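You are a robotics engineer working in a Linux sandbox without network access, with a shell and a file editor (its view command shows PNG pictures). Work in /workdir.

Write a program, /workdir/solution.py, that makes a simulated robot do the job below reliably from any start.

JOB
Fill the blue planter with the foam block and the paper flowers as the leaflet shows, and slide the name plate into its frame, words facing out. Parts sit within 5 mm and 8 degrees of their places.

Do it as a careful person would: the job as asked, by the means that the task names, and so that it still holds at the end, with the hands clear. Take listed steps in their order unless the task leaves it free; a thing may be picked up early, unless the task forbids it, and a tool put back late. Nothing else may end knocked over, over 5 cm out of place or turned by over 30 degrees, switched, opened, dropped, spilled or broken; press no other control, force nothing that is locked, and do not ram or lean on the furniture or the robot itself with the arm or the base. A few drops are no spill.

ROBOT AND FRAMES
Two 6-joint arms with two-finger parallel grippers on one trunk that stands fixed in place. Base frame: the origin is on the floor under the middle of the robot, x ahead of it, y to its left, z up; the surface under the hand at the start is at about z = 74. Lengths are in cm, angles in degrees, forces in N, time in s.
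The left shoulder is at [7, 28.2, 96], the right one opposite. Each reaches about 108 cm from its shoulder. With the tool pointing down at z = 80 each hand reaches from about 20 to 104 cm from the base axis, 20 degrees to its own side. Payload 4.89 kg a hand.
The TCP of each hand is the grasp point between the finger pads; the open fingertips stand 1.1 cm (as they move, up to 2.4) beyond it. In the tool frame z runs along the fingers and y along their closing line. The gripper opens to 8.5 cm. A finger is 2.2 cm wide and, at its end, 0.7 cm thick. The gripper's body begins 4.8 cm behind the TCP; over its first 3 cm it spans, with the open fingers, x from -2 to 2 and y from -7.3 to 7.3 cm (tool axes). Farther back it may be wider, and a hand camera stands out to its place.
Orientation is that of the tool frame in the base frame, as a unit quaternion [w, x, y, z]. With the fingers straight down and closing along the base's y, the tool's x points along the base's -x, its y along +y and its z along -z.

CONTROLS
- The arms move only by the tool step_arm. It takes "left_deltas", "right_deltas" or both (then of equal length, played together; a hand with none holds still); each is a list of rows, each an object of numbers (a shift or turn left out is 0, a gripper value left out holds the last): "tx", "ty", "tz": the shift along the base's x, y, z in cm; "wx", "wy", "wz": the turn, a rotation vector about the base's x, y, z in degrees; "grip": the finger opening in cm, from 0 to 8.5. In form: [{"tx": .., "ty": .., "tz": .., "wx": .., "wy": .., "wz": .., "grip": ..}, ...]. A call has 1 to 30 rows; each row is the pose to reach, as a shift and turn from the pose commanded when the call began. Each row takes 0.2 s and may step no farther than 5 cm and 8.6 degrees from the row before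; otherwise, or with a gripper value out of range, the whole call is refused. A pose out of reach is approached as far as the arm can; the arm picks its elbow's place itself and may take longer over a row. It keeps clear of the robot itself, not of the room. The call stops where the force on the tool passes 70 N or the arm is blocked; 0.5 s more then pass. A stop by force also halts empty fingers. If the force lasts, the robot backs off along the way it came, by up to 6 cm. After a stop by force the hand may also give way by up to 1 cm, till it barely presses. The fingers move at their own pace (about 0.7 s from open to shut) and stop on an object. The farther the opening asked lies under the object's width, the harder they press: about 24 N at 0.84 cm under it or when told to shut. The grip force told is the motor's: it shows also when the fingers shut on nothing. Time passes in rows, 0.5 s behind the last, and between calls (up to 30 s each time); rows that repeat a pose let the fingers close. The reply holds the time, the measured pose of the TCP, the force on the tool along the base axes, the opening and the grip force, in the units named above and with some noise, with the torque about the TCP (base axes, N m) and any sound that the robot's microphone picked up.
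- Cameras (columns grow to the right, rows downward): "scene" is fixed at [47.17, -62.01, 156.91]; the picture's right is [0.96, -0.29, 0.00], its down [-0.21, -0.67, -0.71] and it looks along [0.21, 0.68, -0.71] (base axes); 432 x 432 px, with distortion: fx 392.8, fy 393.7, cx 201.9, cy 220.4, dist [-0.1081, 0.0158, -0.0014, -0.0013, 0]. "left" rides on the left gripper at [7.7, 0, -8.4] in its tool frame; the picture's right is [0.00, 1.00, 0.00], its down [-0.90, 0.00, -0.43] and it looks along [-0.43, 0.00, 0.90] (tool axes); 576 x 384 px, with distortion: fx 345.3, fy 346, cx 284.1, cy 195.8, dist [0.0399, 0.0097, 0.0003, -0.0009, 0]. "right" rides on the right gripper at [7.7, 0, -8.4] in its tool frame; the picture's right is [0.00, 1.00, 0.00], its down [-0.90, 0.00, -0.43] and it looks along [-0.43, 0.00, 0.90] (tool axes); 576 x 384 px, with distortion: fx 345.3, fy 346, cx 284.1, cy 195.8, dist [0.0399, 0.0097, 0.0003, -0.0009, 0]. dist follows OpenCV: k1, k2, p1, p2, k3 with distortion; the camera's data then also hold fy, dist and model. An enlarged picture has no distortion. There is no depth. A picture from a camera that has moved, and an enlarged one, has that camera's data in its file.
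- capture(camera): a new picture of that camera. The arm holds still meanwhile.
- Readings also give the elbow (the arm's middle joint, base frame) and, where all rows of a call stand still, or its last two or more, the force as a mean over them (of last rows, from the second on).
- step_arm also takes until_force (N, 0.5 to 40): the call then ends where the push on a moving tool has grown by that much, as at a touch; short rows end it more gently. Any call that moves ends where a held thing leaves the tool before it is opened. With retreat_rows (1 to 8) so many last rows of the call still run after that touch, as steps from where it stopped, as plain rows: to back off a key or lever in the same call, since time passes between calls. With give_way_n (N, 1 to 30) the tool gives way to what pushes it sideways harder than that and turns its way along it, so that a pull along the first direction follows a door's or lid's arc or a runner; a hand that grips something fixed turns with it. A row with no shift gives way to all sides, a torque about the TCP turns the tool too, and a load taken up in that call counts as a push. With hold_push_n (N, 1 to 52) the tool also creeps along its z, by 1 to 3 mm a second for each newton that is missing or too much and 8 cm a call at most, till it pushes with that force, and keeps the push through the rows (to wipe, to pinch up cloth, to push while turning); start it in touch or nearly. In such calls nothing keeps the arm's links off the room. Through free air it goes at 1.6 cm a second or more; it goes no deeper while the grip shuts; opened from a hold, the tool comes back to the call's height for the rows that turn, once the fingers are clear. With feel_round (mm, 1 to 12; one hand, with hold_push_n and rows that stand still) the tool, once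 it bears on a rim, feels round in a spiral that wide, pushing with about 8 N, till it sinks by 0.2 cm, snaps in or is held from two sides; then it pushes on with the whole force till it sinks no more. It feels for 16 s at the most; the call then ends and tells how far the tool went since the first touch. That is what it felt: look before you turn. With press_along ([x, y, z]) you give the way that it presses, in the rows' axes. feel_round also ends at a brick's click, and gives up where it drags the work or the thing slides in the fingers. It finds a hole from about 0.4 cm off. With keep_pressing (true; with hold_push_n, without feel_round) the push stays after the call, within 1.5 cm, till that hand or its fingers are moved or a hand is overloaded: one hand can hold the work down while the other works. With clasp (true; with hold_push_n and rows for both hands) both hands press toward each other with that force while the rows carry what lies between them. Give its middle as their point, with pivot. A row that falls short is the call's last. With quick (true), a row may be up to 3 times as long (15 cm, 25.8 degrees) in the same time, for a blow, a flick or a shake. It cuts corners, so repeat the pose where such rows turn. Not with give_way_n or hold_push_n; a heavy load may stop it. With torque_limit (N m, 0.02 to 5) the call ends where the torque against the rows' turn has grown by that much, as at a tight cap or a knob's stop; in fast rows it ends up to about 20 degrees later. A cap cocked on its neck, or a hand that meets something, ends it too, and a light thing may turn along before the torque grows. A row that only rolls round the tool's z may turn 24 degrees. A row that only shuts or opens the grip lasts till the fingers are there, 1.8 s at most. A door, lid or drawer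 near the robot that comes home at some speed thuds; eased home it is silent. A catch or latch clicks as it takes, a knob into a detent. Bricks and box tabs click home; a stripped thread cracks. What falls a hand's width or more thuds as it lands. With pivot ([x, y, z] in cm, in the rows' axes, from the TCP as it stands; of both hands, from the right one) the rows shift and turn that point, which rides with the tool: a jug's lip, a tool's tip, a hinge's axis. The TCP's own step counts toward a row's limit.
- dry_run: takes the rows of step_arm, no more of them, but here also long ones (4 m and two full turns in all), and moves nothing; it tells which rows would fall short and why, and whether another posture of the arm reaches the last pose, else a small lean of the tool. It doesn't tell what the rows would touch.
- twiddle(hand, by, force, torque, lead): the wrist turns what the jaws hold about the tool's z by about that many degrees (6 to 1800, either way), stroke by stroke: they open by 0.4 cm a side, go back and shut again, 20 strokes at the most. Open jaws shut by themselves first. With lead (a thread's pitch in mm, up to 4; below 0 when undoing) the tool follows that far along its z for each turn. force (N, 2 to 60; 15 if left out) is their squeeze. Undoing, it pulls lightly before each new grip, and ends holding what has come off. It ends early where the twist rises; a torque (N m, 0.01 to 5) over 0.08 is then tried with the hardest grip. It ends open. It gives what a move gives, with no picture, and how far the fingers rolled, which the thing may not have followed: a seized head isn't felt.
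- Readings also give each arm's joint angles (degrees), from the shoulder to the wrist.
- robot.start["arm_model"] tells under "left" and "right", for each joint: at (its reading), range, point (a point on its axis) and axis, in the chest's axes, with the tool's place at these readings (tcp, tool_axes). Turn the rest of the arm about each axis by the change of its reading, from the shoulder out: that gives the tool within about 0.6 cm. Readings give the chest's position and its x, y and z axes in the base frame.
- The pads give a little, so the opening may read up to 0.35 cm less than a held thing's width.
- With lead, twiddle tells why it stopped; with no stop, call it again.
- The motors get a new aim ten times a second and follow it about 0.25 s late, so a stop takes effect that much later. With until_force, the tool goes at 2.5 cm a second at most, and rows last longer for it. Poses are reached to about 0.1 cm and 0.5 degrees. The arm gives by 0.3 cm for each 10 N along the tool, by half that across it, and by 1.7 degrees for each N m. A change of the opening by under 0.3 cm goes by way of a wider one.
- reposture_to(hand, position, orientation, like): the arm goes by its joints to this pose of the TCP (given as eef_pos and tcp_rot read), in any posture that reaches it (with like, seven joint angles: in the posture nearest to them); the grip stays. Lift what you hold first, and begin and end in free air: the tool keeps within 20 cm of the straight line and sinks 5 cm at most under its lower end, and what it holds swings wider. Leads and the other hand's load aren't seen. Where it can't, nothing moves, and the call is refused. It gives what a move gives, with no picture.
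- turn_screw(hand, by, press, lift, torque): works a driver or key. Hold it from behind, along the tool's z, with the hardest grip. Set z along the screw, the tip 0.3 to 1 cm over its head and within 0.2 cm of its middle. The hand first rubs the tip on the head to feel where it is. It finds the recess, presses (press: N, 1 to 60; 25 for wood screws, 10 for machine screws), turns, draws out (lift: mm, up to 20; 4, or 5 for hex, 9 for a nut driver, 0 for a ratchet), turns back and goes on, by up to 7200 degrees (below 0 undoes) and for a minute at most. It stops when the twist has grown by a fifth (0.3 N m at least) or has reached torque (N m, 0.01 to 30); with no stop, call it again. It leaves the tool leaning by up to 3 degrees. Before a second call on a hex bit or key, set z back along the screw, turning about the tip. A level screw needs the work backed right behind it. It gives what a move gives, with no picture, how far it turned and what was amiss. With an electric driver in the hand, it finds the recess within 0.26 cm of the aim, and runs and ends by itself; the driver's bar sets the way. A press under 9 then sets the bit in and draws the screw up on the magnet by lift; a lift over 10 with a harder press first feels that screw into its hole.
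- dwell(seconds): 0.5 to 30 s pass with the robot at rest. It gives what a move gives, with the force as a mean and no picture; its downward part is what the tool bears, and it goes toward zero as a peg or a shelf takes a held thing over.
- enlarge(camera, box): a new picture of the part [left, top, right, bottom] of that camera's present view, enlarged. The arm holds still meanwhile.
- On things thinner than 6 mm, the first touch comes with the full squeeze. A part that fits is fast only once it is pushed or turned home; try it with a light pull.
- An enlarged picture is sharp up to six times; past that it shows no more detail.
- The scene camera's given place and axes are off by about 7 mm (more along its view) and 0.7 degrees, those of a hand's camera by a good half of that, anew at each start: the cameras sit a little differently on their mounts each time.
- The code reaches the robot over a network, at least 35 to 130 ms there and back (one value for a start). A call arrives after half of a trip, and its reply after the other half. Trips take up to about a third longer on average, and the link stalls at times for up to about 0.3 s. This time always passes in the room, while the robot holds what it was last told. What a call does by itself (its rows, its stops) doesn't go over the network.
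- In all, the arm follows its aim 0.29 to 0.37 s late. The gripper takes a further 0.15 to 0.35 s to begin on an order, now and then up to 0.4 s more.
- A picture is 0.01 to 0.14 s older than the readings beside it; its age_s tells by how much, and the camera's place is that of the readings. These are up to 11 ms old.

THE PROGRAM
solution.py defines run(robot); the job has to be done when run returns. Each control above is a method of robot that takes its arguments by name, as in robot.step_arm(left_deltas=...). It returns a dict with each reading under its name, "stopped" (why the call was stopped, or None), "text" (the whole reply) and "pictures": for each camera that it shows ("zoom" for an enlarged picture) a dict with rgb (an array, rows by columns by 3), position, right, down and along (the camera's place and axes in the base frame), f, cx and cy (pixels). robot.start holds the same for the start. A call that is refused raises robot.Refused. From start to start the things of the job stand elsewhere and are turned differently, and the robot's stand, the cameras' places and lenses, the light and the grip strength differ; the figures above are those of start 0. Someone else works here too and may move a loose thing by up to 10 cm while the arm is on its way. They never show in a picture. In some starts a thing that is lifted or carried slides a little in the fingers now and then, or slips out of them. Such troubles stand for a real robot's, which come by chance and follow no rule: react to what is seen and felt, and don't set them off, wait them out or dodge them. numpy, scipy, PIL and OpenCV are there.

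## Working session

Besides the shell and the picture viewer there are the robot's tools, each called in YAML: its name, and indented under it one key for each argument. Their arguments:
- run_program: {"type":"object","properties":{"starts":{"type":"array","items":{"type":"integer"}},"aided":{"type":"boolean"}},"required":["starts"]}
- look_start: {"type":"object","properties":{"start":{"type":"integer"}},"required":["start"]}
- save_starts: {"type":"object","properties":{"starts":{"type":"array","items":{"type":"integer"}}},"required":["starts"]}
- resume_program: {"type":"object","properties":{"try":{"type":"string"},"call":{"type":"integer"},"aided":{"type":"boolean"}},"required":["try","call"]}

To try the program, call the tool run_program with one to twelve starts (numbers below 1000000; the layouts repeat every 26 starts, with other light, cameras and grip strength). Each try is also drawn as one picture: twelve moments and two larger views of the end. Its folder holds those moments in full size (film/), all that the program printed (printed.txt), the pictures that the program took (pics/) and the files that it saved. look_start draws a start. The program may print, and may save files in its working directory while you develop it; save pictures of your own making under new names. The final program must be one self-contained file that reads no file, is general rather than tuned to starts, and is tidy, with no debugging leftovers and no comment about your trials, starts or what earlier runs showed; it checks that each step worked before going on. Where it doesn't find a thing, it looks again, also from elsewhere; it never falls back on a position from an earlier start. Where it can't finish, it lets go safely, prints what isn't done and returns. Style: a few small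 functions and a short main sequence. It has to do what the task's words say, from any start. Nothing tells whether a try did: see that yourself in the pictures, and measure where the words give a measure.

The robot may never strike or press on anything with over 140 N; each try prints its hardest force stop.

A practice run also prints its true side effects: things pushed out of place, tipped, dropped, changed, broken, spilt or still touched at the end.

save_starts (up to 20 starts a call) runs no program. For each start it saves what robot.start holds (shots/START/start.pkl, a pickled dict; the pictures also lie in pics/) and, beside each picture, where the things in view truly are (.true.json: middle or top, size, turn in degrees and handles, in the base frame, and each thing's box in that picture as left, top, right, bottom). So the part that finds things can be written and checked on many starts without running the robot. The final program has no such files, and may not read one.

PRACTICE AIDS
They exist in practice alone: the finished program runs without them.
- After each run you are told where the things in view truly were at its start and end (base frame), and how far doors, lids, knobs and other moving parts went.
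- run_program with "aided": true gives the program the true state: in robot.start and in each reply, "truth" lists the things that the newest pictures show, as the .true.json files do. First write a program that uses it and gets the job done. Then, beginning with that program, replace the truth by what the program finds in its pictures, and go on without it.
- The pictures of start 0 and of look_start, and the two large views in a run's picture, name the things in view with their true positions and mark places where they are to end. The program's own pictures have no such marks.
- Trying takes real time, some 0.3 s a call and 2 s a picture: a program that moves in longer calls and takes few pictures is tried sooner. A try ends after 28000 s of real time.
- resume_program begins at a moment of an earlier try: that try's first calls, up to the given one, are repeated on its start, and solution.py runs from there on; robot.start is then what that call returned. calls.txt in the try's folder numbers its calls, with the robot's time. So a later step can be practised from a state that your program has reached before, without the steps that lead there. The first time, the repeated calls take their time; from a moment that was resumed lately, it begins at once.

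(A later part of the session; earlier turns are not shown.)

```bash
cd /workdir; cat dev/src/90_steps.py
```

```text
# ---------------------------------------------------------------- the steps of the job

# Ways in for the boxes: for the leading bottom corner, its shift from home along x and y and
# its height over the rim, then the tilts about x and y. Each box feels for two walls in turn.
PLATE_WAY_IN = [(-0.35, -0.3, 0.7, 0, 0), (-0.35, -0.3, -0.3, 0, 0), (-0.35, 0.15, -0.3, 0, 0),
                (-0.35, 0.13, -0.9, 0, 4.3), (0.16, 0.13, -0.9, 0, 4.3), (0.12, 0.12, -1.0, 0, 0),
                (0.12, 0.1, -2.6, 0, 0)]
FOAM_WAY_IN = [(-0.4, -0.4, 0.7, -8, 2.2), (-0.4, -0.4, -0.4, -8, 2.2), (0.25, -0.4, -0.4, -8, 2.2),
               (0.18, -0.4, -0.4, -8, 0), (0.18, 0.25, -0.4, -8, 0), (0.17, 0.17, -0.5, 0, 0),
               (0.17, 0.17, -2.1, 0, 0)]
ROUNDS = 12
RIM = grid([-11, 11], [-3.2, 3.2], [0]).reshape(-1, 3)


def way_in(box, home, steps):
    """The box's poses on its way in, in the planter's frame."""
    corner, steps = box.size * [0.5, 0.5, -1], np.array(steps, float)
    places = steps[:, :3] + (at(home) + corner) * [1, 1, 0]
    return shift(places) @ turn(np.c_[steps[:, 3:], np.zeros(len(steps))]) @ shift(-corner)


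def follow_planter(rig, pictures):
    """Measures the planter again, searching for it if need be; tells whether the pictures showed it."""
    planter, contents = rig.scene.planter, [p for p in rig.scene.contents() if p not in rig.held.values()]
    before = planter.pose
    found = measure(planter, pictures, ON_TABLE)
    if not found:
        pictures = overview(rig, next(hand for hand in SIDE if hand not in rig.held), 0 * Z)
        planter.pose = find_planter(Votes(pictures, rig.table), pictures)
    for part in contents:
        part.pose = planter.pose @ inverse(before) @ part.pose
    return found


def free_places(rig, flower):
    """Poses in which the flower could lie and be taken for planting, and their costs."""
    scene = rig.scene
    obstacles = cKDTree(np.vstack([scene.points([flower]), scene.bouquet(), scene.edge]))
    rest = frame(np.zeros(3), heading(np.arange(0, 360, 20), flower.species.slope), Z)
    poses = (shift(scene.ground[::37] + 0.5 * Z)[:, None] @ rest).reshape(-1, 4, 4)
    balls = moved(inverse(flower.pose), flower.balls())[::2]
    centres = carry(poses, balls[:, :3])
    room = np.minimum(obstacles.query(centres, distance_upper_bound=6)[0] - balls[:, 3], 4).min(1)
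    costs = 0.05 * length(at(poses) - at(scene.planter.pose) + 12 * X) - room
    costs[room < 0.8] = np.inf
    best = np.argsort(costs)[:600]
    grasp = flower_grasps(flower, replace(FOR_PLANTING, slants=[59], depths=[0.15]), 1.4).poses[0]
    costs = costs[best] + np.min([hand_costs(rig, hand, poses[best] @ grasp, 2, obstacles) for hand in SIDE], 0)
    order = np.argsort(costs)[:120:3]
    return poses[best[order]], costs[order]


def lay_aside(rig, flowers):
    """Lays one of the flowers, or else one close to them, on a free part of the table, if it can."""
    crowd = cKDTree(np.vstack([flower.skin() for flower in flowers]))
    near = [f for f in rig.scene.loose if f not in flowers and crowd.query(f.skin())[0].min() < 2.5]
    for slack, flower in product((0, 0.7), sorted(flowers + near, key=lambda f: is_covered(rig.scene, f))):
        goals, costs = free_places(rig, flower)
        for spare, handle in product((1.4, 0.7), flower.species.handles):
            if move := plan_flower(rig, flower, flower_grasps(flower, handle, spare), goals[:, None], costs, slack):
                pick_up(rig, move, SIDEWAYS)
                set_down(rig, move)
                return True
    return False


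def is_covered(scene, flower):
    """Whether another flower lies on this one."""
    own = flower.balls()
    for other in (other.balls() for other in scene.loose if other is not flower):
        offsets = other[:, None, :3] - own[:, :3]
        touching = length(offsets) < other[:, None, 3] + own[:, 3] + 0.3
        if touching.any() and unit(offsets[touching].sum(0))[2] > 0.4:
            return True
    return False


def lies_on_a_box(rig, flower):
    scene = rig.scene
    margins = ((scene.planter, 0.8 if scene.faces_away() else -0.3), (scene.foam, -0.3))
    outlines = [Box(box.name, box.size + 2 * margin * (X + Y), box.pose) for box, margin in margins]
    return any(length(outline.outside(flower.skin())[:, :2]).min() == 0 for outline in outlines)


def will_be_hemmed_in(rig, flower):
    """Whether the flower's stem will be out of reach once the planter is full."""
    obstacles = cKDTree(np.vstack([rig.scene.clutter, rig.scene.bouquet()]))
    grasps = flower_grasps(flower, STEM, 0.7)
    poses = spun(flower)[0][:, None] @ grasps.poses
    return all(hand_costs(rig, hand, poses, grasps.opening, obstacles).min() == np.inf for hand in SIDE)


def clear_away(rig, test):
    """Lays aside the flowers that the test holds for, and tells whether none of them is left."""
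    for _ in PLAN:
        flowers = [flower for flower in rig.scene.loose if test(rig, flower)]
        if not (flowers and lay_aside(rig, flowers)):
            break
    return not flowers


def turn_planter(rig):
    """Turns the planter round, so that its front can be reached."""
    planter = rig.scene.planter
    move = plan_box(rig, planter, planter.pose @ spin(Z, 180), 2.2)
    pick_up(rig, move, ON_TABLE)
    set_down(rig, move)


def fit_box(rig, box, home, steps, marks, waiting):
    """Puts the plate or the foam into the planter. The other hand watches how it is held."""
    planter, stops = rig.scene.planter, way_in(box, home, steps)
    move = plan_box(rig, box, planter.pose @ stops[-1], 1.3)
    pick_up(rig, move, ON_TABLE if box.name == "foam" else None)
    hand = move.hand
    for side, height in ((40, 40), (20, 55), (60, 30), (30, 30), (50, 55)):
        bring(rig, hand, planter.pose @ shift(waiting) @ home)
        targets = np.vstack([carry(box.pose, marks), carry(planter.pose, RIM)])
        ways = heading(azimuth(-axis(planter.pose, 1)) + np.array([-side, side]), height)
        watcher = rig.face(targets, ways, 30, [planter], clear_of=planter.pose @ stops[-1] @ rig.hold(hand))
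        pictures = [rig.picture(watcher, targets), rig.picture(hand)]
        if not (follow_planter(rig, pictures) and measure(box, [rig.picture(watcher, carry(box.pose, marks))], BETWEEN_PADS)):
            continue
        rig.slide(hand, planter.pose @ shift(2 * Z) @ stops[0] @ rig.hold(hand))
        rig.slide(hand, planter.pose @ stops[0] @ rig.hold(hand), 0.5)
        if ease_through(rig, hand, planter.pose @ stops[1:], 6):
            let_go(rig, hand, move.opening)
            box.pose = planter.pose @ home
            pictures = [rig.picture(watcher, carry(planter.pose, RIM)), rig.picture(hand)]
            follow_planter(rig, pictures)
            return measure(box, pictures + [rig.picture(watcher, carry(box.pose, marks))], np.ones(6) if box.name == "foam" else BETWEEN_PADS)
    raise Trouble(f"the {box} does not go in")


def fit_plate(rig):
    scene = rig.scene
    near_side = either_way(scene.plate.pose, lambda pose: axis(pose, 1)[0])
    if not any(see_plate(rig, pose) for pose in (near_side, near_side @ spin(Z, 180), scene.planter.pose @ PLATE_HOME)):
        raise Trouble("the name plate is not to be seen")
    if not scene.plate_is_home():
        fit_box(rig, scene.plate, PLATE_HOME, PLATE_WAY_IN, PRINT, [0, -3, 7])
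    if not scene.plate_is_home():
        raise Trouble("the name plate does not sit in its frame")


def fit_foam(rig):
    scene = rig.scene
    fit_box(rig, scene.foam, FOAM_HOME, FOAM_WAY_IN, HOLES, [0, -8, 9])
    if not scene.foam_is_home():
        raise Trouble("the foam block does not sit in the planter")


def plan_planting(rig, flower, index):
    sides = np.arange(-40, 41, 10)
    for spare in (1.4, 0.7):
        grasps = flower_grasps(flower, FOR_PLANTING, spare)
        lowest = carry(grasps.poses, gripper_balls(grasps.opening)[:13, :3])[..., 2].min(1)
        lifts = np.maximum(HOLE_DEPTH + 0.5 - lowest, 0.3)
        goals = rig.scene.home(index) @ spin(Z, sides)[:, None] @ shift(np.outer(lifts, Z))
        if move := plan_flower(rig, flower, grasps, goals, 0.03 * abs(sides)):
            return move


def plant(rig, move, index):
    """Sticks the flower into its hole. The other hand watches the stem from the side."""
    scene, hand, flower = rig.scene, move.hand, move.part
    end = inverse(scene.home(index)) @ move.goal
    above = shift(Z * (HOLE_DEPTH + 0.6 - at(end)[2])) @ end
    pick_up(rig, move, SIDEWAYS)
    for side, height in ((90, 32), (60, 40), (75, 24), (50, 30), (90, 45)):
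        rig.go(hand, shift(Z) @ scene.home(index) @ end @ move.grasp @ shift(-APPROACH * Z))
        hole = at(scene.home(index)) + HOLE_DEPTH * Z
        targets = np.vstack([hole, flower.point(np.array([0, 1.5, flower.species.head[0]]))])
        ways = heading(azimuth(axis(flower.pose, 0)) + np.array([-side, side]), height)
        watcher = rig.face(targets, ways, 28, [scene.foam], clear_of=scene.home(index) @ end @ rig.hold(hand))
        pictures = [rig.picture(watcher, targets), rig.picture(hand, targets[:2])]
        if not (follow_planter(rig, pictures + [rig.picture(watcher)]) and measure(flower, pictures, ANY_WAY)):
            continue
        measure(scene.foam, pictures, ON_TABLE * [1, 1, 0, 0, 0, 0], (0.4, 0.2))
        rig.slide(hand, scene.home(index) @ shift(Z) @ above @ rig.hold(hand), 0.7)
        rig.slide(hand, scene.home(index) @ above @ rig.hold(hand), 0.4)
        if ease_through(rig, hand, scene.home(index) @ end[None], 3):
            break
    else:
        raise Trouble(f"the {flower} does not go in")
    let_go(rig, hand, move.opening)
    flower.pose = scene.home(index)
    if not scene.stands_in(flower, index, front_views(rig)):
        raise Trouble(f"the {flower} does not stand in its hole")
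    scene.loose.remove(flower)
    scene.planted[index] = flower


def plant_all(rig, species):
    scene = rig.scene
    while holes := [i for i, (kind, _, _) in enumerate(PLAN) if kind is species and i not in scene.planted]:
        pairs = [(flower, i) for i in holes for flower in scene.loose if flower.colour == PLAN[i][1]]
        pairs = [pair for pair in pairs if not is_covered(scene, pair[0])] or pairs
        if not pairs:
            raise Trouble(f"a {PLAN[holes[0]][1]} {species.name} is not to be seen")
        for flower, index in pairs:
            if move := plan_planting(rig, flower, index):
                plant(rig, move, index)
                break
        else:
            if not lay_aside(rig, [flower for flower, _ in pairs]):
                raise Trouble(f"the {flower} cannot be reached")


def work(rig):
    """Does the steps that are still open, in the leaflet's order."""
    scene = rig.scene
    if not (clear_away(rig, lies_on_a_box) or scene.foam_is_home()):
        raise Trouble("a flower that lies in the way cannot be reached")
    if scene.faces_away():
        turn_planter(rig)
    clear_away(rig, will_be_hemmed_in)
    if not scene.plate_is_home():
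        fit_plate(rig)
    if not scene.foam_is_home():
        fit_foam(rig)
        clear_away(rig, will_be_hemmed_in)
    plant_all(rig, TULIP)
    plant_all(rig, DAISY)


def withdraw(rig):
    """Puts back what a hand still holds, and takes both hands out of the way."""
    with suppress(Trouble):
        if rig.held:
            set_down(rig, replace(rig.move, goal=rig.move.start))
    for hand in list(rig.held):
        with suppress(Trouble):
            rig.slide(hand, shift(-30 * Z) @ rig.aim[hand], 0.5, until_force=4)
        let_go(rig, hand, rig.move.opening)
    for hand in 3 * list(SIDE):
        try:
            rig.park(hand)
        except Trouble:
            rig.slide(hand, shift(3 * Z) @ rig.aim[hand], 0.5, until_force=8)


def run(robot):
    rig, undone = Rig(robot), ["everything"]
    for hand in SIDE:
        rig.slide(hand, frame([*at(rig.pose(hand))[:2], HIGH], -Z, -X))
    for number in range(ROUNDS):
        try:
            withdraw(rig)
            survey(rig, number)
            note("undone", rig.scene.undone())
            if not (undone := rig.scene.undone()):
                break
            work(rig)
        except (Trouble, robot.Refused) as trouble:
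            note("TROUBLE", trouble)
            print(f"Looking again, because {trouble}.")
    withdraw(rig)
    print(f"Not done, or not seen to be done: {', '.join(undone)}." if undone else "The planter is filled.")
```

```bash
cd /workdir; cat dev/src/80_handling.py dev/rec.py
```

```text
# ---------------------------------------------------------------- picking up and putting down

APPROACH, LEAST_ROOM = 8.0, 0.42


@dataclass
class Grasps:
    """Ways to take a part at one place."""
    poses: np.ndarray       # of the tool, in the part's frame
    costs: np.ndarray
    widths: tuple           # the least and the most that the fingers may find there
    opening: float


@dataclass
class Move:
    """How a part is to be taken and where it is to be let go."""
    cost: float
    hand: str
    part: object
    start: np.ndarray       # the part's pose, or one that looks the same
    goal: np.ndarray
    grasp: np.ndarray
    widths: tuple
    opening: float


def hand_costs(rig, hand, poses, opening, obstacles, slack=0):
    """How awkward it is for the hand to come straight in to each of the poses."""
    other = rig.balls(OTHER[hand], parking(OTHER[hand]))
    room = np.where(arm_balls(hand, shift(APPROACH * Z) @ poses)[1], 3.0, -9.0)
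    for back in (0, 1.5, 3.5, APPROACH):
        fit_so_far = room >= LEAST_ROOM
        more = rig.room(hand, poses[fit_so_far] @ shift(-back * Z), opening, obstacles, other, slack=slack)
        room[fit_so_far] = np.minimum(room[fit_so_far], more)
    across = np.maximum(-SIDE[hand] * at(poses)[..., 1], 0)
    cost = 1.5 * np.maximum(1.5 - room, 0) + 0.04 * across + 0.002 * abs(wrist_roll(hand, poses))
    return np.where(room >= LEAST_ROOM, cost, np.inf)


def plan_move(rig, part, starts, grasps, goals, start_costs=0, goal_costs=0, slack=0):
    """The best move of the part to one of the goals, or None. The goals may differ from grasp to grasp."""
    obstacles, moves = rig.obstacles([part]), []
    goals = np.broadcast_to(goals, (len(goals), *grasps.poses.shape))
    for hand in SIDE:
        begin = hand_costs(rig, hand, starts[:, None] @ grasps.poses, grasps.opening, obstacles, slack)
        usable = np.isfinite(begin.min(0))
        if usable.any():
            poses, ends = grasps.poses[usable], goals[:, usable]
            begin = begin[:, usable] + np.reshape(start_costs, (-1, 1))
            end = hand_costs(rig, hand, ends @ poses, grasps.opening, obstacles) + np.reshape(goal_costs, (-1, 1))
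            total = begin.min(0) + end.min(0) + grasps.costs[usable]
            best = total.argmin()
            moves.append(Move(total[best], hand, part, starts[begin[:, best].argmin()],
                              ends[end[:, best].argmin(), best], poses[best], grasps.widths, grasps.opening))
    return min((move for move in moves if move.cost < np.inf), key=lambda move: move.cost, default=None)


def plan_box(rig, box, goal, depth):
    """The move of a box that is gripped from above, so deep and as near its middle as can be."""
    width, offsets = box.size[1], np.repeat([0, -0.15, 0.15, -0.3, 0.3], 2) * box.size[0]
    poses = frame(np.outer(offsets, X) + Z * (finger_reach(width) - depth), -Z, X) @ spin(Z, [0, 180] * 5)
    for spare in (1.7, 0.9):
        grasps = Grasps(poses, 0.5 * abs(offsets), (width, width), min(width + spare, WIDE_OPEN))
        if move := plan_move(rig, box, box.pose[None], grasps, goal[None, None]):
            return move
    raise Trouble(f"the {box} cannot be reached")


def flower_grasps(flower, handle, spare):
    """The grasps at this handle, with the fingers so much wider open than need be."""
    places, radii = np.array(flower.species.girth)[:, 1:]
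    own, opening = moved(inverse(flower.pose), flower.balls()), handle.widths[1] + spare
    poses, costs = [], []
    for slant, depth, roll in product(handle.slants, handle.depths, handle.rolls):
        cos, sin = np.cos(np.radians(slant)), np.sin(np.radians(slant))
        place = handle.place or np.min(places - (1.35 + radii * abs(cos)) / sin)
        way = -(cos * Z + sin * X)
        pose = frame(place * Z + (depth - finger_reach(opening)) * way, way, -Z) @ spin(Z, roll)
        body = moved(pose, gripper_balls(opening)[-7:])[:, None]
        clear = np.min(length(own[:, :3] - body[..., :3]) - own[:, 3] - body[..., 3]) > 0
        if clear and (handle.place or depth + 0.6 * abs(cos) > 0.22):
            poses.append(pose)
            costs.append(-4 * depth - 0.5 * place)
    return Grasps(np.array(poses), np.array(costs), handle.widths, opening)


def spun(flower):
    """Poses that look the same as the flower's, and how far their x axes are turned from the top."""
    sides = np.arange(-180, 180, 10)
    return frame(at(flower.pose), axis(flower.pose, 2), Z + 0.01 * X) @ spin(Z, sides), abs(sides)


def plan_flower(rig, flower, grasps, goals, goal_costs, slack=0):
    starts, sides = spun(flower)
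    return plan_move(rig, flower, starts, grasps, goals, 0.02 * sides, goal_costs, slack)


def pick_up(rig, move, free=None):
    """Takes the part; with free, its pose is first corrected in these ways by a look from close by."""
    hand, part = move.hand, move.part
    note("pick", part, hand, round(move.cost, 2), "tool z", axis(move.start @ move.grasp, 2), "grasp", at(move.grasp), axis(move.grasp, 2))
    part.pose = move.start
    rig.park(OTHER[hand])
    rig.grip(hand, move.opening)
    rig.go(hand, part.pose @ move.grasp @ shift(-APPROACH * Z))
    if free is not None and not measure(part, [rig.picture(hand, part.balls()[:, :3])], free):
        raise Trouble(f"the {part} is no longer where it was")
    grasp = part.pose @ move.grasp
    rig.slide(hand, grasp @ shift(-APPROACH * Z))
    rig.slide(hand, grasp @ shift(-Z), 0.5, until_force=4)
    if not rig.slide(hand, grasp, 0.2, until_force=4):
        rig.slide(hand, shift(0.2 * Z) @ rig.aim[hand])
    if length(at(grasp) - at(rig.pose(hand))) < 0.5:
        rig.grip(hand, 0)
        note("gap", rig.gap(hand), at(rig.pose(hand)) - at(grasp))
        if max(move.widths[0] - 0.5, 0.1) < rig.gap(hand) < move.widths[1] + 0.4:
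            rig.held[hand], rig.move = part, move
            part.pose = rig.pose(hand) @ inverse(move.grasp)
            rig.slide(hand, shift(APPROACH * Z) @ rig.aim[hand], 0.6)
            return
    let_go(rig, hand, move.opening)
    raise Trouble(f"the fingers did not get the {part}")


def let_go(rig, hand, opening):
    rig.grip(hand, opening)
    rig.slide(hand, rig.aim[hand] @ shift(-APPROACH * Z), 0.6)


def bring(rig, hand, pose):
    """Carries the held part to this pose."""
    rig.go(hand, pose @ rig.hold(hand))


def set_down(rig, move):
    """Lowers the held part to the move's goal, or until it stands on something, and lets go."""
    bring(rig, move.hand, shift(APPROACH * Z) @ move.goal)
    goal = move.goal @ rig.hold(move.hand)
    if rig.slide(move.hand, shift(Z) @ goal, 0.5, until_force=4):
        rig.slide(move.hand, goal, 0.2, until_force=4)
    let_go(rig, move.hand, move.opening)


def ease_through(rig, hand, stops, force):
    """Leads the held part slowly through these poses; backs out and tells so if it meets a force."""
    hold, start = rig.hold(hand), rig.aim[hand]
    stops = [start, *(stops @ hold)]
    poses = np.concatenate([[*line(a, b, 0.3), b] for a, b in zip(stops[:-1], stops[1:])])
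    done = rig.follow(hand, poses, until_force=force)
    note("ease", done, len(poses), at(rig.pose(hand)) - at(stops[-1]), rig.reading[f"{hand}_wrist_force"])
    if done or length(at(rig.pose(hand)) - at(stops[-1])) < 0.25:
        return True
    rig.slide(hand, shift(Z * (at(start) - at(rig.aim[hand]))[2]) @ rig.aim[hand], 0.4)
    return False
import pickle, time
LOG = []
def note(*a):
    with np.printoptions(precision=2, suppress=True, linewidth=200):
        LOG.append(f"[{STATE['n']}] " + " ".join(str(x) for x in a))
    open("log.txt", "w").write("\n".join(LOG) + "\n")
STATE = {"n": 0}
class Recorder:
    def __init__(self, robot):
        self.robot, self.start, self.Refused, self.calls = robot, robot.start, robot.Refused, []
        pickle.dump(robot.start, open("start.pkl", "wb"))
    def __getattr__(self, name):
        def call(**k):
            r = getattr(self.robot, name)(**k)
            STATE["n"] += 1
            c = dict(r); c["pictures"] = {n: {a: b for a, b in p.items() if a != "rgb"} for n, p in r.get("pictures", {}).items()}
            self.calls.append((name, k, c))
            extra = [l for l in r["text"].split("\n") if not l.startswith(("left_", "right_", "chest", "time")) and "joints allow" not in l]
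            if name == "step_arm" and (r["stopped"] or extra): note("  robot:", r["stopped"], str(extra)[:300])
            return r
        return call
_run = run
def run(robot):
    rec = Recorder(robot); t = time.process_time()
    try:
        _run(rec)
    finally:
        note("cpu", round(time.process_time() - t), "robot time", rec.calls[-1][2].get("time"))
        pickle.dump(rec.calls, open("calls.pkl", "wb"))
```

```bash
cd /workdir; cat dev/src/10_geometry.py dev/src/20_arm.py dev/src/25_parts.py dev/src/30_pictures.py
```

```text
"""Fills the planter as the leaflet shows: name plate, foam block, tulips, daisies.

Lengths are in cm and angles in degrees. A pose is a 4 x 4 matrix, and most helpers
also take stacks of poses. A flower's frame has its origin at the tip of the stem
and z toward the head. A box's frame lies in the middle of its top face, with x along
its length and y toward its back.
"""
from contextlib import suppress
from dataclasses import dataclass, replace
from functools import cached_property
from itertools import islice, product

import cv2
import numpy as np
from scipy import ndimage
from scipy.optimize import least_squares
from scipy.spatial import cKDTree
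from scipy.spatial.transform import Rotation

X, Y, Z = np.eye(3)
SIDE = {"left": 1, "right": -1}
OTHER = {"left": "right", "right": "left"}


class Trouble(Exception):
    """A step did not work out and has to be begun again."""


# ---------------------------------------------------------------- geometry

def length(v):
    return np.linalg.norm(v, axis=-1)


def unit(v):
    return v / np.maximum(length(v), 1e-9)[..., None]


def dot(a, b):
    return np.sum(a * b, axis=-1)


def angle(a, b):
    return np.degrees(np.arccos(np.clip(dot(unit(a), unit(b)), -1, 1)))


def heading(azimuth, elevation=0.0):
    az, el = np.broadcast_arrays(np.radians(azimuth), np.radians(elevation))
    return np.stack([np.cos(az) * np.cos(el), np.sin(az) * np.cos(el), np.sin(el)], -1)


def azimuth(v):
    return np.degrees(np.arctan2(v[..., 1], v[..., 0]))


def frame(origin, z, x):
    """The pose at origin with this z axis and its x axis as near to x as can be."""
    origin, z, x = np.broadcast_arrays(np.asarray(origin, float), unit(z), x)
    x = unit(x - dot(x, z)[..., None] * z)
    pose = np.zeros(z.shape[:-1] + (4, 4))
    pose[..., :3, :] = np.stack([x, np.cross(z, x), z, origin], -1)
    pose[..., 3, 3] = 1
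    return pose


def shift(v):
    return frame(v, Z, X)


def turn(rotvec):
    rotvec = np.asarray(rotvec, float)
    pose = shift(np.zeros(rotvec.shape))
    matrix = Rotation.from_rotvec(rotvec.reshape(-1, 3), degrees=True).as_matrix()
    pose[..., :3, :3] = matrix.reshape(rotvec.shape + (3,))
    return pose


def spin(axis, degrees):
    return turn(np.multiply.outer(np.asarray(degrees, float), axis))


def nudge(six):
    return shift(six[:3]) @ turn(six[3:])


def at(pose):
    return pose[..., :3, 3]


def axis(pose, i):
    return pose[..., :3, i]


def inverse(pose):
    return np.linalg.inv(pose)


def carry(pose, points):
    return points @ np.swapaxes(pose[..., :3, :3], -1, -2) + at(pose)[..., None, :]


def difference(a, b):
    """The shift and the rotation vector, in base axes, that lead from pose a to pose b."""
    rotation = Rotation.from_matrix(b[..., :3, :3] @ np.swapaxes(a[..., :3, :3], -1, -2))
    return at(b) - at(a), rotation.as_rotvec(degrees=True)


def grid(*ranges):
    return np.stack(np.meshgrid(*ranges, indexing="ij"), -1)


# ---------------------------------------------------------------- the robot's body

UPPER_ARM, FOREARM, WRIST_INSET, WRIST_LINK, HAND_LENGTH = 42.5, 39.2, 13.4, 10.0, 24.2
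CAMERA = frame([7.7, 0, -8.4], np.array([-0.431, 0, 0.902]), Y)


def finger_reach(gap):
    """How far the fingertips stand beyond the TCP at this opening."""
    return 2.38 - 1.28 * (gap / 8.5) ** 2.7


def gripper_balls(gap):
    """Rows of x, y, z, radius that cover the gripper in its tool frame."""
    y, z = gap / 2, finger_reach(gap)
    finger = [(x * (1.1 - r), y + out, z - back, r) for x in (-1, 0, 1)
              for out, back, r in ((0.35, 0.38, 0.38), (0.65, 1.3, 0.65), (0.65, 2.4, 0.7))]
    finger += [(x, y + out, z, 0) for x in (-1.1, 1.1) for out in (0, 0.7)]
    finger += [(0, y + 0.9, z - 3.6, 1.3), (0, y + 1.8, z - 4.9, 1.8),
               (0, 3.8 + 0.5 * y, z - 7.2, 2.0), (0, 5.3 + 0.2 * y, -8, 2.2)]
    body = [(0, 0, -6.5, 2.8), (0, 0, -10.5, 4.6), (0, 0, -15, 5.0), (0, 0, -19.5, 5.8),
            (8.3, 0, -10, 2.4), (5.2, 0, -11.6, 1.5), (-4.2, 0, -10.3, 3.0)]
    return np.vstack([finger, np.array(finger) * [1, -1, 1, 1], body])


def wrist_axes(hand, tool_z, tcp):
    """The wrist's middle, the normal of the arm's plane and the axis of the wrist's link."""
    wrist = tcp - HAND_LENGTH * tool_z
    out = wrist - [6, 42 * SIDE[hand], 96]
    inset = np.arcsin(WRIST_INSET / np.maximum(length(out[..., :2]), WRIST_INSET))
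    across = heading(azimuth(out) + SIDE[hand] * np.degrees(inset) + 90)
    return wrist, across, unit(np.cross(tool_z, across))


def wrist_roll(hand, pose):
    link = wrist_axes(hand, axis(pose, 2), at(pose))[2]
    return np.degrees(np.arctan2(dot(link, axis(pose, 1)), -dot(link, axis(pose, 0))))


def tool_pose(hand, tcp, tool_z, roll):
    link = wrist_axes(hand, unit(tool_z), np.asarray(tcp, float))[2]
    return frame(tcp, tool_z, -link) @ spin(Z, roll)


def arm_balls(hand, pose):
    """Balls that cover the arm behind the gripper, and whether it can take the pose."""
    base = np.array([6, 42 * SIDE[hand], 96.0])
    wrist, across, link = wrist_axes(hand, axis(pose, 2), at(pose))
    knee = wrist - WRIST_LINK * link
    cuff = knee + SIDE[hand] * WRIST_INSET * across
    span, way = length(cuff - base), unit(cuff - base)
    along = (span ** 2 + UPPER_ARM ** 2 - FOREARM ** 2) / (2 * span)
    rise = np.sqrt(np.maximum(UPPER_ARM ** 2 - along ** 2, 0))
    elbow = base + along[..., None] * way + rise[..., None] * np.cross(way, across)
    centres = [wrist, wrist - 3 * axis(pose, 2), (wrist + knee) / 2, knee, (knee + cuff) / 2]
    centres += [cuff + t * (elbow - cuff) for t in np.linspace(0, 1, 7)]
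    centres = np.stack(centres, -2)
    camera_room = length(centres[..., 4:, :] - at(pose @ CAMERA)[..., None, :]).min(-1)
    able = ((span > 31) & (span < UPPER_ARM + FOREARM - 1.0) & (wrist[..., 0] > 20)
            & (abs(wrist_roll(hand, pose)) < 168) & (abs(dot(across, axis(pose, 2))) < 0.75)
            & (axis(pose, 2)[..., 2] < -0.35) & (camera_room > 14.5))
    return centres, able


def body_balls(hand, pose, gap, load=None):
    """Centres and radii of balls over hand, arm and load, and whether the pose is in reach."""
    balls = gripper_balls(gap) if load is None else np.vstack([gripper_balls(gap), load])
    arm, able = arm_balls(hand, pose)
    centres = np.concatenate([carry(pose, balls[:, :3]), arm], -2)
    return centres, np.r_[balls[:, 3], np.full(arm.shape[-2], 7.5)], able


def sweep(hand, stops):
    """Poses in small steps through the stops, on a way that the wrist's roll allows."""
    poses = []
    for a, b in zip(stops[:-1], stops[1:]):
        rolls = wrist_roll(hand, a), wrist_roll(hand, b)
        swing = abs(rolls[1] - rolls[0]) + angle(axis(a, 2), axis(b, 2))
        count = int(max(length(at(b) - at(a)) * 1.3 / 2.8, swing * 1.2 / 5.5)) + 1
        t = np.linspace(0, 1, count + 1)[1:, None]
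        poses.append(tool_pose(hand, at(a) + t * (at(b) - at(a)),
                               axis(a, 2) + t * (axis(b, 2) - axis(a, 2)),
                               rolls[0] + t[:, 0] * (rolls[1] - rolls[0])))
    return np.concatenate(poses)


# ---------------------------------------------------------------- the parts

PLANTER, WALL = np.array([22.6, 6.8, 4.6]), 0.7
FOAM = np.array([21.0, 5.2, 5.2])
PLATE, PLATE_BLOCK = np.array([8.0, 0.3, 4.4]), np.array([10.0, 5.0, 1.8])
SLOT, POST_TOP, LEDGE, FLOOR = np.array([8.12, 0.42]), -0.6, -3.2, -3.8    # heights from the rim
WORDS, WORDS_AT = (5.9, 0.5), np.array([0, -0.15, -2.31])       # the red line on the plate
HOLE_RADIUS, HOLE_DEPTH, STEM_RADIUS = 0.33, 3.2, 0.29
LEAFLET_HEIGHT, LEAFLET_SLOPE, BLOCK_HEIGHT = 27.0, 2.0, 4.5


@dataclass(frozen=True)
class Handle:
    """Where and how the fingers can take a flower."""
    place: float            # along the stem; None for as high on the bare stem as there is room
    widths: tuple           # the least and the most that the fingers may find there
    depths: tuple = (0.3, 0.6, 1.0)                 # of the fingertips beyond the stem's axis
    slants: tuple = (55, 70, 85, 100, 115, 130)     # of the fingers against the stem
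    rolls: tuple = (0, 180)                         # of the hand about the fingers


@dataclass(frozen=True)
class Species:
    name: str
    bare_stem: float        # length from the tip to the first leaf or to the calyx
    green: float            # length from the tip to the head
    head: tuple             # place along the stem and radius of the round part of the head
    girth: tuple            # places along the stem, and the radii there
    slope: float            # of the stem when the flower lies on the table
    handles: tuple          # the best first


STEM = Handle(None, (0.58, 0.58), (0, 0.15, 0.3, 0.5))
FOR_PLANTING = replace(STEM, slants=(45, 52, 59, 66), rolls=(0,))
TULIP = Species("tulip", 6.2, 13.4, (15.15, 1.78),
                ((0, 6.2, 8, 12.3, 13.4, 14.6, 18.1), (0.29, 0.29, 1.1, 1.6, 0.9, 1.8, 1.7)), 6,
                (STEM, Handle(15.7, (3.2, 3.6)), Handle(10, (0.6, 3)), Handle(7.5, (0.6, 1.9)),
                 Handle(15.8, (3.6, 4.9), (-0.6,), (88,), (90, 270))))
DAISY = Species("daisy", 5.0, 5.6, (6.5, 0.68),
                ((0, 5.0, 5.7, 5.8, 6.4, 6.5, 7.2), (0.29, 0.29, 0.7, 2.1, 2.1, 0.7, 0.6)), 17,
                (STEM, Handle(6.1, (3.6, 4.3))))

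# The leaflet's plan: each flower and its hole, in the frame of the foam block.
PLAN = [(TULIP, "red", (-8.1, 1.3, 0)), (TULIP, "yellow", (-2.7, 1.3, 0)),
        (TULIP, "purple", (2.7, 1.3, 0)), (TULIP, "orange", (8.1, 1.3, 0)),
        (DAISY, "white", (-5.4, -1.3, 0)), (DAISY, "pink", (0, -1.3, 0)),
        (DAISY, "white", (5.4, -1.3, 0))]
HOLES = np.array([hole for _, _, hole in PLAN])
PLATE_HOME = shift([0, -(PLANTER[1] + SLOT[1]) / 2, LEDGE + PLATE[2]])
PLATE_IN_BLOCK = shift([0, 0, 0.7 + PLATE[2] - PLATE_BLOCK[2]])
FOAM_HOME = shift([0, 0, FLOOR + FOAM[2]])


@dataclass(eq=False)
class Flower:
    species: Species
    colour: str
    pose: np.ndarray

    def __str__(self):
        return f"{self.colour} {self.species.name}"

    @property
    def head_colour(self):
        return self.colour if self.species is TULIP else "gold"

    def point(self, along):
        return at(self.pose) + np.multiply.outer(along, axis(self.pose, 2))

    def settle(self, table):
        """Keeps the stem's tip from lying under the table top."""
        tip, head = at(self.pose).copy(), self.point(self.species.head[0])
        tip[2] = max(tip[2], table + 0.25)
        self.pose = frame(tip, head - tip, axis(self.pose, 0))

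    def balls(self):
        places, radii = self.species.girth
        along = np.arange(0.3, places[-1] - radii[-1] + 0.3, 0.6)
        return np.c_[self.point(along), np.interp(along, places, radii)]

    def skin(self):
        places, radii = self.species.girth
        along = np.arange(0, places[-1], 0.3)
        rings = np.interp(along, places, radii)[:, None, None] * heading(np.arange(0, 360, 20))
        return carry(self.pose, (rings + along[:, None, None] * Z).reshape(-1, 3))


@dataclass(eq=False)
class Box:
    name: str
    size: np.ndarray
    pose: np.ndarray

    def __str__(self):
        return self.name

    def balls(self):
        radius = max(self.size[1] / 2, 0.7)
        ticks = [np.linspace(-1, 1, int(side / radius) + 1) * max(side / 2 - 0.85 * radius, 0)
                 for side in self.size]
        centres = np.unique(grid(*ticks).reshape(-1, 3), axis=0) - Z * self.size[2] / 2
        return np.c_[carry(self.pose, centres), np.full(len(centres), radius)]

    def skin(self):
        points = grid(*(np.linspace(-0.5, 0.5, int(side / 0.4) + 2) for side in self.size)).reshape(-1, 3)
        return carry(self.pose, (points[abs(points).max(1) == 0.5] - Z / 2) * self.size)

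    def outside(self, points):
        """How far the points lie outside the box, along each of its axes."""
        return np.maximum(abs(carry(inverse(self.pose), points) + Z * self.size[2] / 2) - self.size / 2, 0)


def moved(pose, balls):
    return np.c_[carry(pose, balls[:, :3]), balls[:, 3]]


def sits_at(pose, home, reach=0.35, twist=5):
    off, rotation = difference(home, pose)
    return length(off) < reach and length(rotation) < twist
# ---------------------------------------------------------------- pictures

# Hue from, hue to, saturation from, saturation to, with the table top balanced to white.
COLOURS = {
    "paper": (195, 290, 0.055, 0.24), "table": (10, 100, 0.0, 0.15),
    "wood": (22, 39, 0.2, 0.6), "green": (78, 135, 0.17, 1), "blue": (207, 224, 0.3, 0.6),
    "pink": (322, 368, 0.2, 0.55), "red": (342, 368, 0.55, 1), "orange": (12, 29.5, 0.47, 1),
    "gold": (37, 47.5, 0.52, 1), "yellow": (47.5, 60, 0.52, 1), "purple": (248, 280, 0.4, 1),
}
YELLOWS = ["gold", "yellow"]
LABEL = {name: i for i, name in enumerate(["unseen", "other", *COLOURS])}


class Camera:
    """What is learnt about a hand's camera: its colour balance and its seat on the mount."""

    def __init__(self):
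        self.gains = None
        self.seat = np.eye(4)

    def balance(self, pictures):
        """Takes the commonest tint of the light pixels for the table's."""
        rgb = np.concatenate([p.rgb[::4, ::4].reshape(-1, 3) for p in pictures]).astype(float)
        rgb = rgb[(rgb.min(1) > 110) & (rgb.max(1) < 245)]
        tint = np.log(rgb[:, 1:2] / rgb)
        centre = np.median(tint, 0)
        for reach in (0.2, 0.1, 0.06, 0.04, 0.04):
            centre = np.median(tint[length(tint - centre) < reach], 0)
        self.gains = np.exp(centre).astype(np.float32)


class Picture:
    """A picture without distortion. Pixels that the given balls hide count as unseen."""

    def __init__(self, data, camera, balls):
        self.camera, self.mount = camera, frame(data["position"], np.array(data["along"]), data["right"])
        self.lens = np.array([[data["f"], 0, data["cx"] - 0.5],
                              [0, data.get("fy", data["f"]), data["cy"] - 0.5], [0, 0, 1]])
        dist = np.array(data.get("dist", np.zeros(5)), float)
        self.rgb = cv2.undistort(np.ascontiguousarray(data["rgb"]), self.lens, dist)
        self.seen = cv2.undistort(np.full(self.rgb.shape[:2], 255, np.uint8), self.lens, dist)
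        for ball in balls:
            if dot(ball[:3] - self.eye, axis(self.pose, 2)) > 2 * ball[3]:
                centre = np.clip(self.pixels(ball[:3]), -1e4, 1e4).astype(int).tolist()
                cv2.circle(self.seen, centre, int((ball[3] + 0.5) * self.scale(ball[:3])), 0, -1)

    @property
    def pose(self):
        return self.mount @ self.camera.seat

    @property
    def eye(self):
        return at(self.pose)

    def scale(self, points):
        """Pixels per cm at the points."""
        return self.lens[0, 0] / np.maximum(dot(points - self.eye, axis(self.pose, 2)), 0.1)

    def pixels(self, points):
        image = (points - self.eye) @ self.pose[:3, :3] @ self.lens.T
        return image[..., :2] / np.maximum(image[..., 2:], 0.1)

    @cached_property
    def colours(self):
        return cv2.GaussianBlur(self.rgb * self.camera.gains, (0, 0), 0.7)

    @cached_property
    def labels(self):
        hue, saturation, value = cv2.split(cv2.cvtColor(self.colours, cv2.COLOR_RGB2HSV))
        labels = np.full(hue.shape, LABEL["other"], np.uint8)
        labels[saturation < 0.04] = LABEL["table"]
        for name, (first, last, weakest, strongest) in COLOURS.items():
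            labels[((hue - first) % 360 < last - first) & (saturation >= weakest)
                   & (saturation <= strongest)] = LABEL[name]
        labels[(self.rgb.max(2) > 250) & (saturation < 0.25)] = LABEL["table"]
        pale = np.isin(labels, [LABEL["table"], LABEL["paper"], LABEL["wood"], LABEL["pink"]])
        darkest = np.where(pale, 0.42, 0.15) * np.percentile(value, 95)
        labels[(value < darkest) & (labels != LABEL["green"]) | (value < 14)] = LABEL["other"]
        return np.where(self.seen == 255, labels, LABEL["unseen"]).astype(np.uint8)

    def label_at(self, points):
        column, row = np.moveaxis(self.pixels(points), -1, 0)
        return ndimage.map_coordinates(self.labels, [row, column], order=0)

    def colour_at(self, points):
        pixels = self.pixels(points).astype(np.float32)
        return cv2.remap(self.colours, pixels, None, cv2.INTER_LINEAR, borderMode=cv2.BORDER_REPLICATE)

    def labels_on(self, plane, shape, step):
        """The labels laid on a grid along the plane's x and y axes."""
        spans = np.stack([step * axis(plane, 1), step * axis(plane, 0), at(plane) - self.eye], 1)
        warp = self.lens @ self.pose[:3, :3].T @ spans
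        return cv2.warpPerspective(self.labels, warp, shape[::-1],
                                   flags=cv2.WARP_INVERSE_MAP | cv2.INTER_NEAREST)
```

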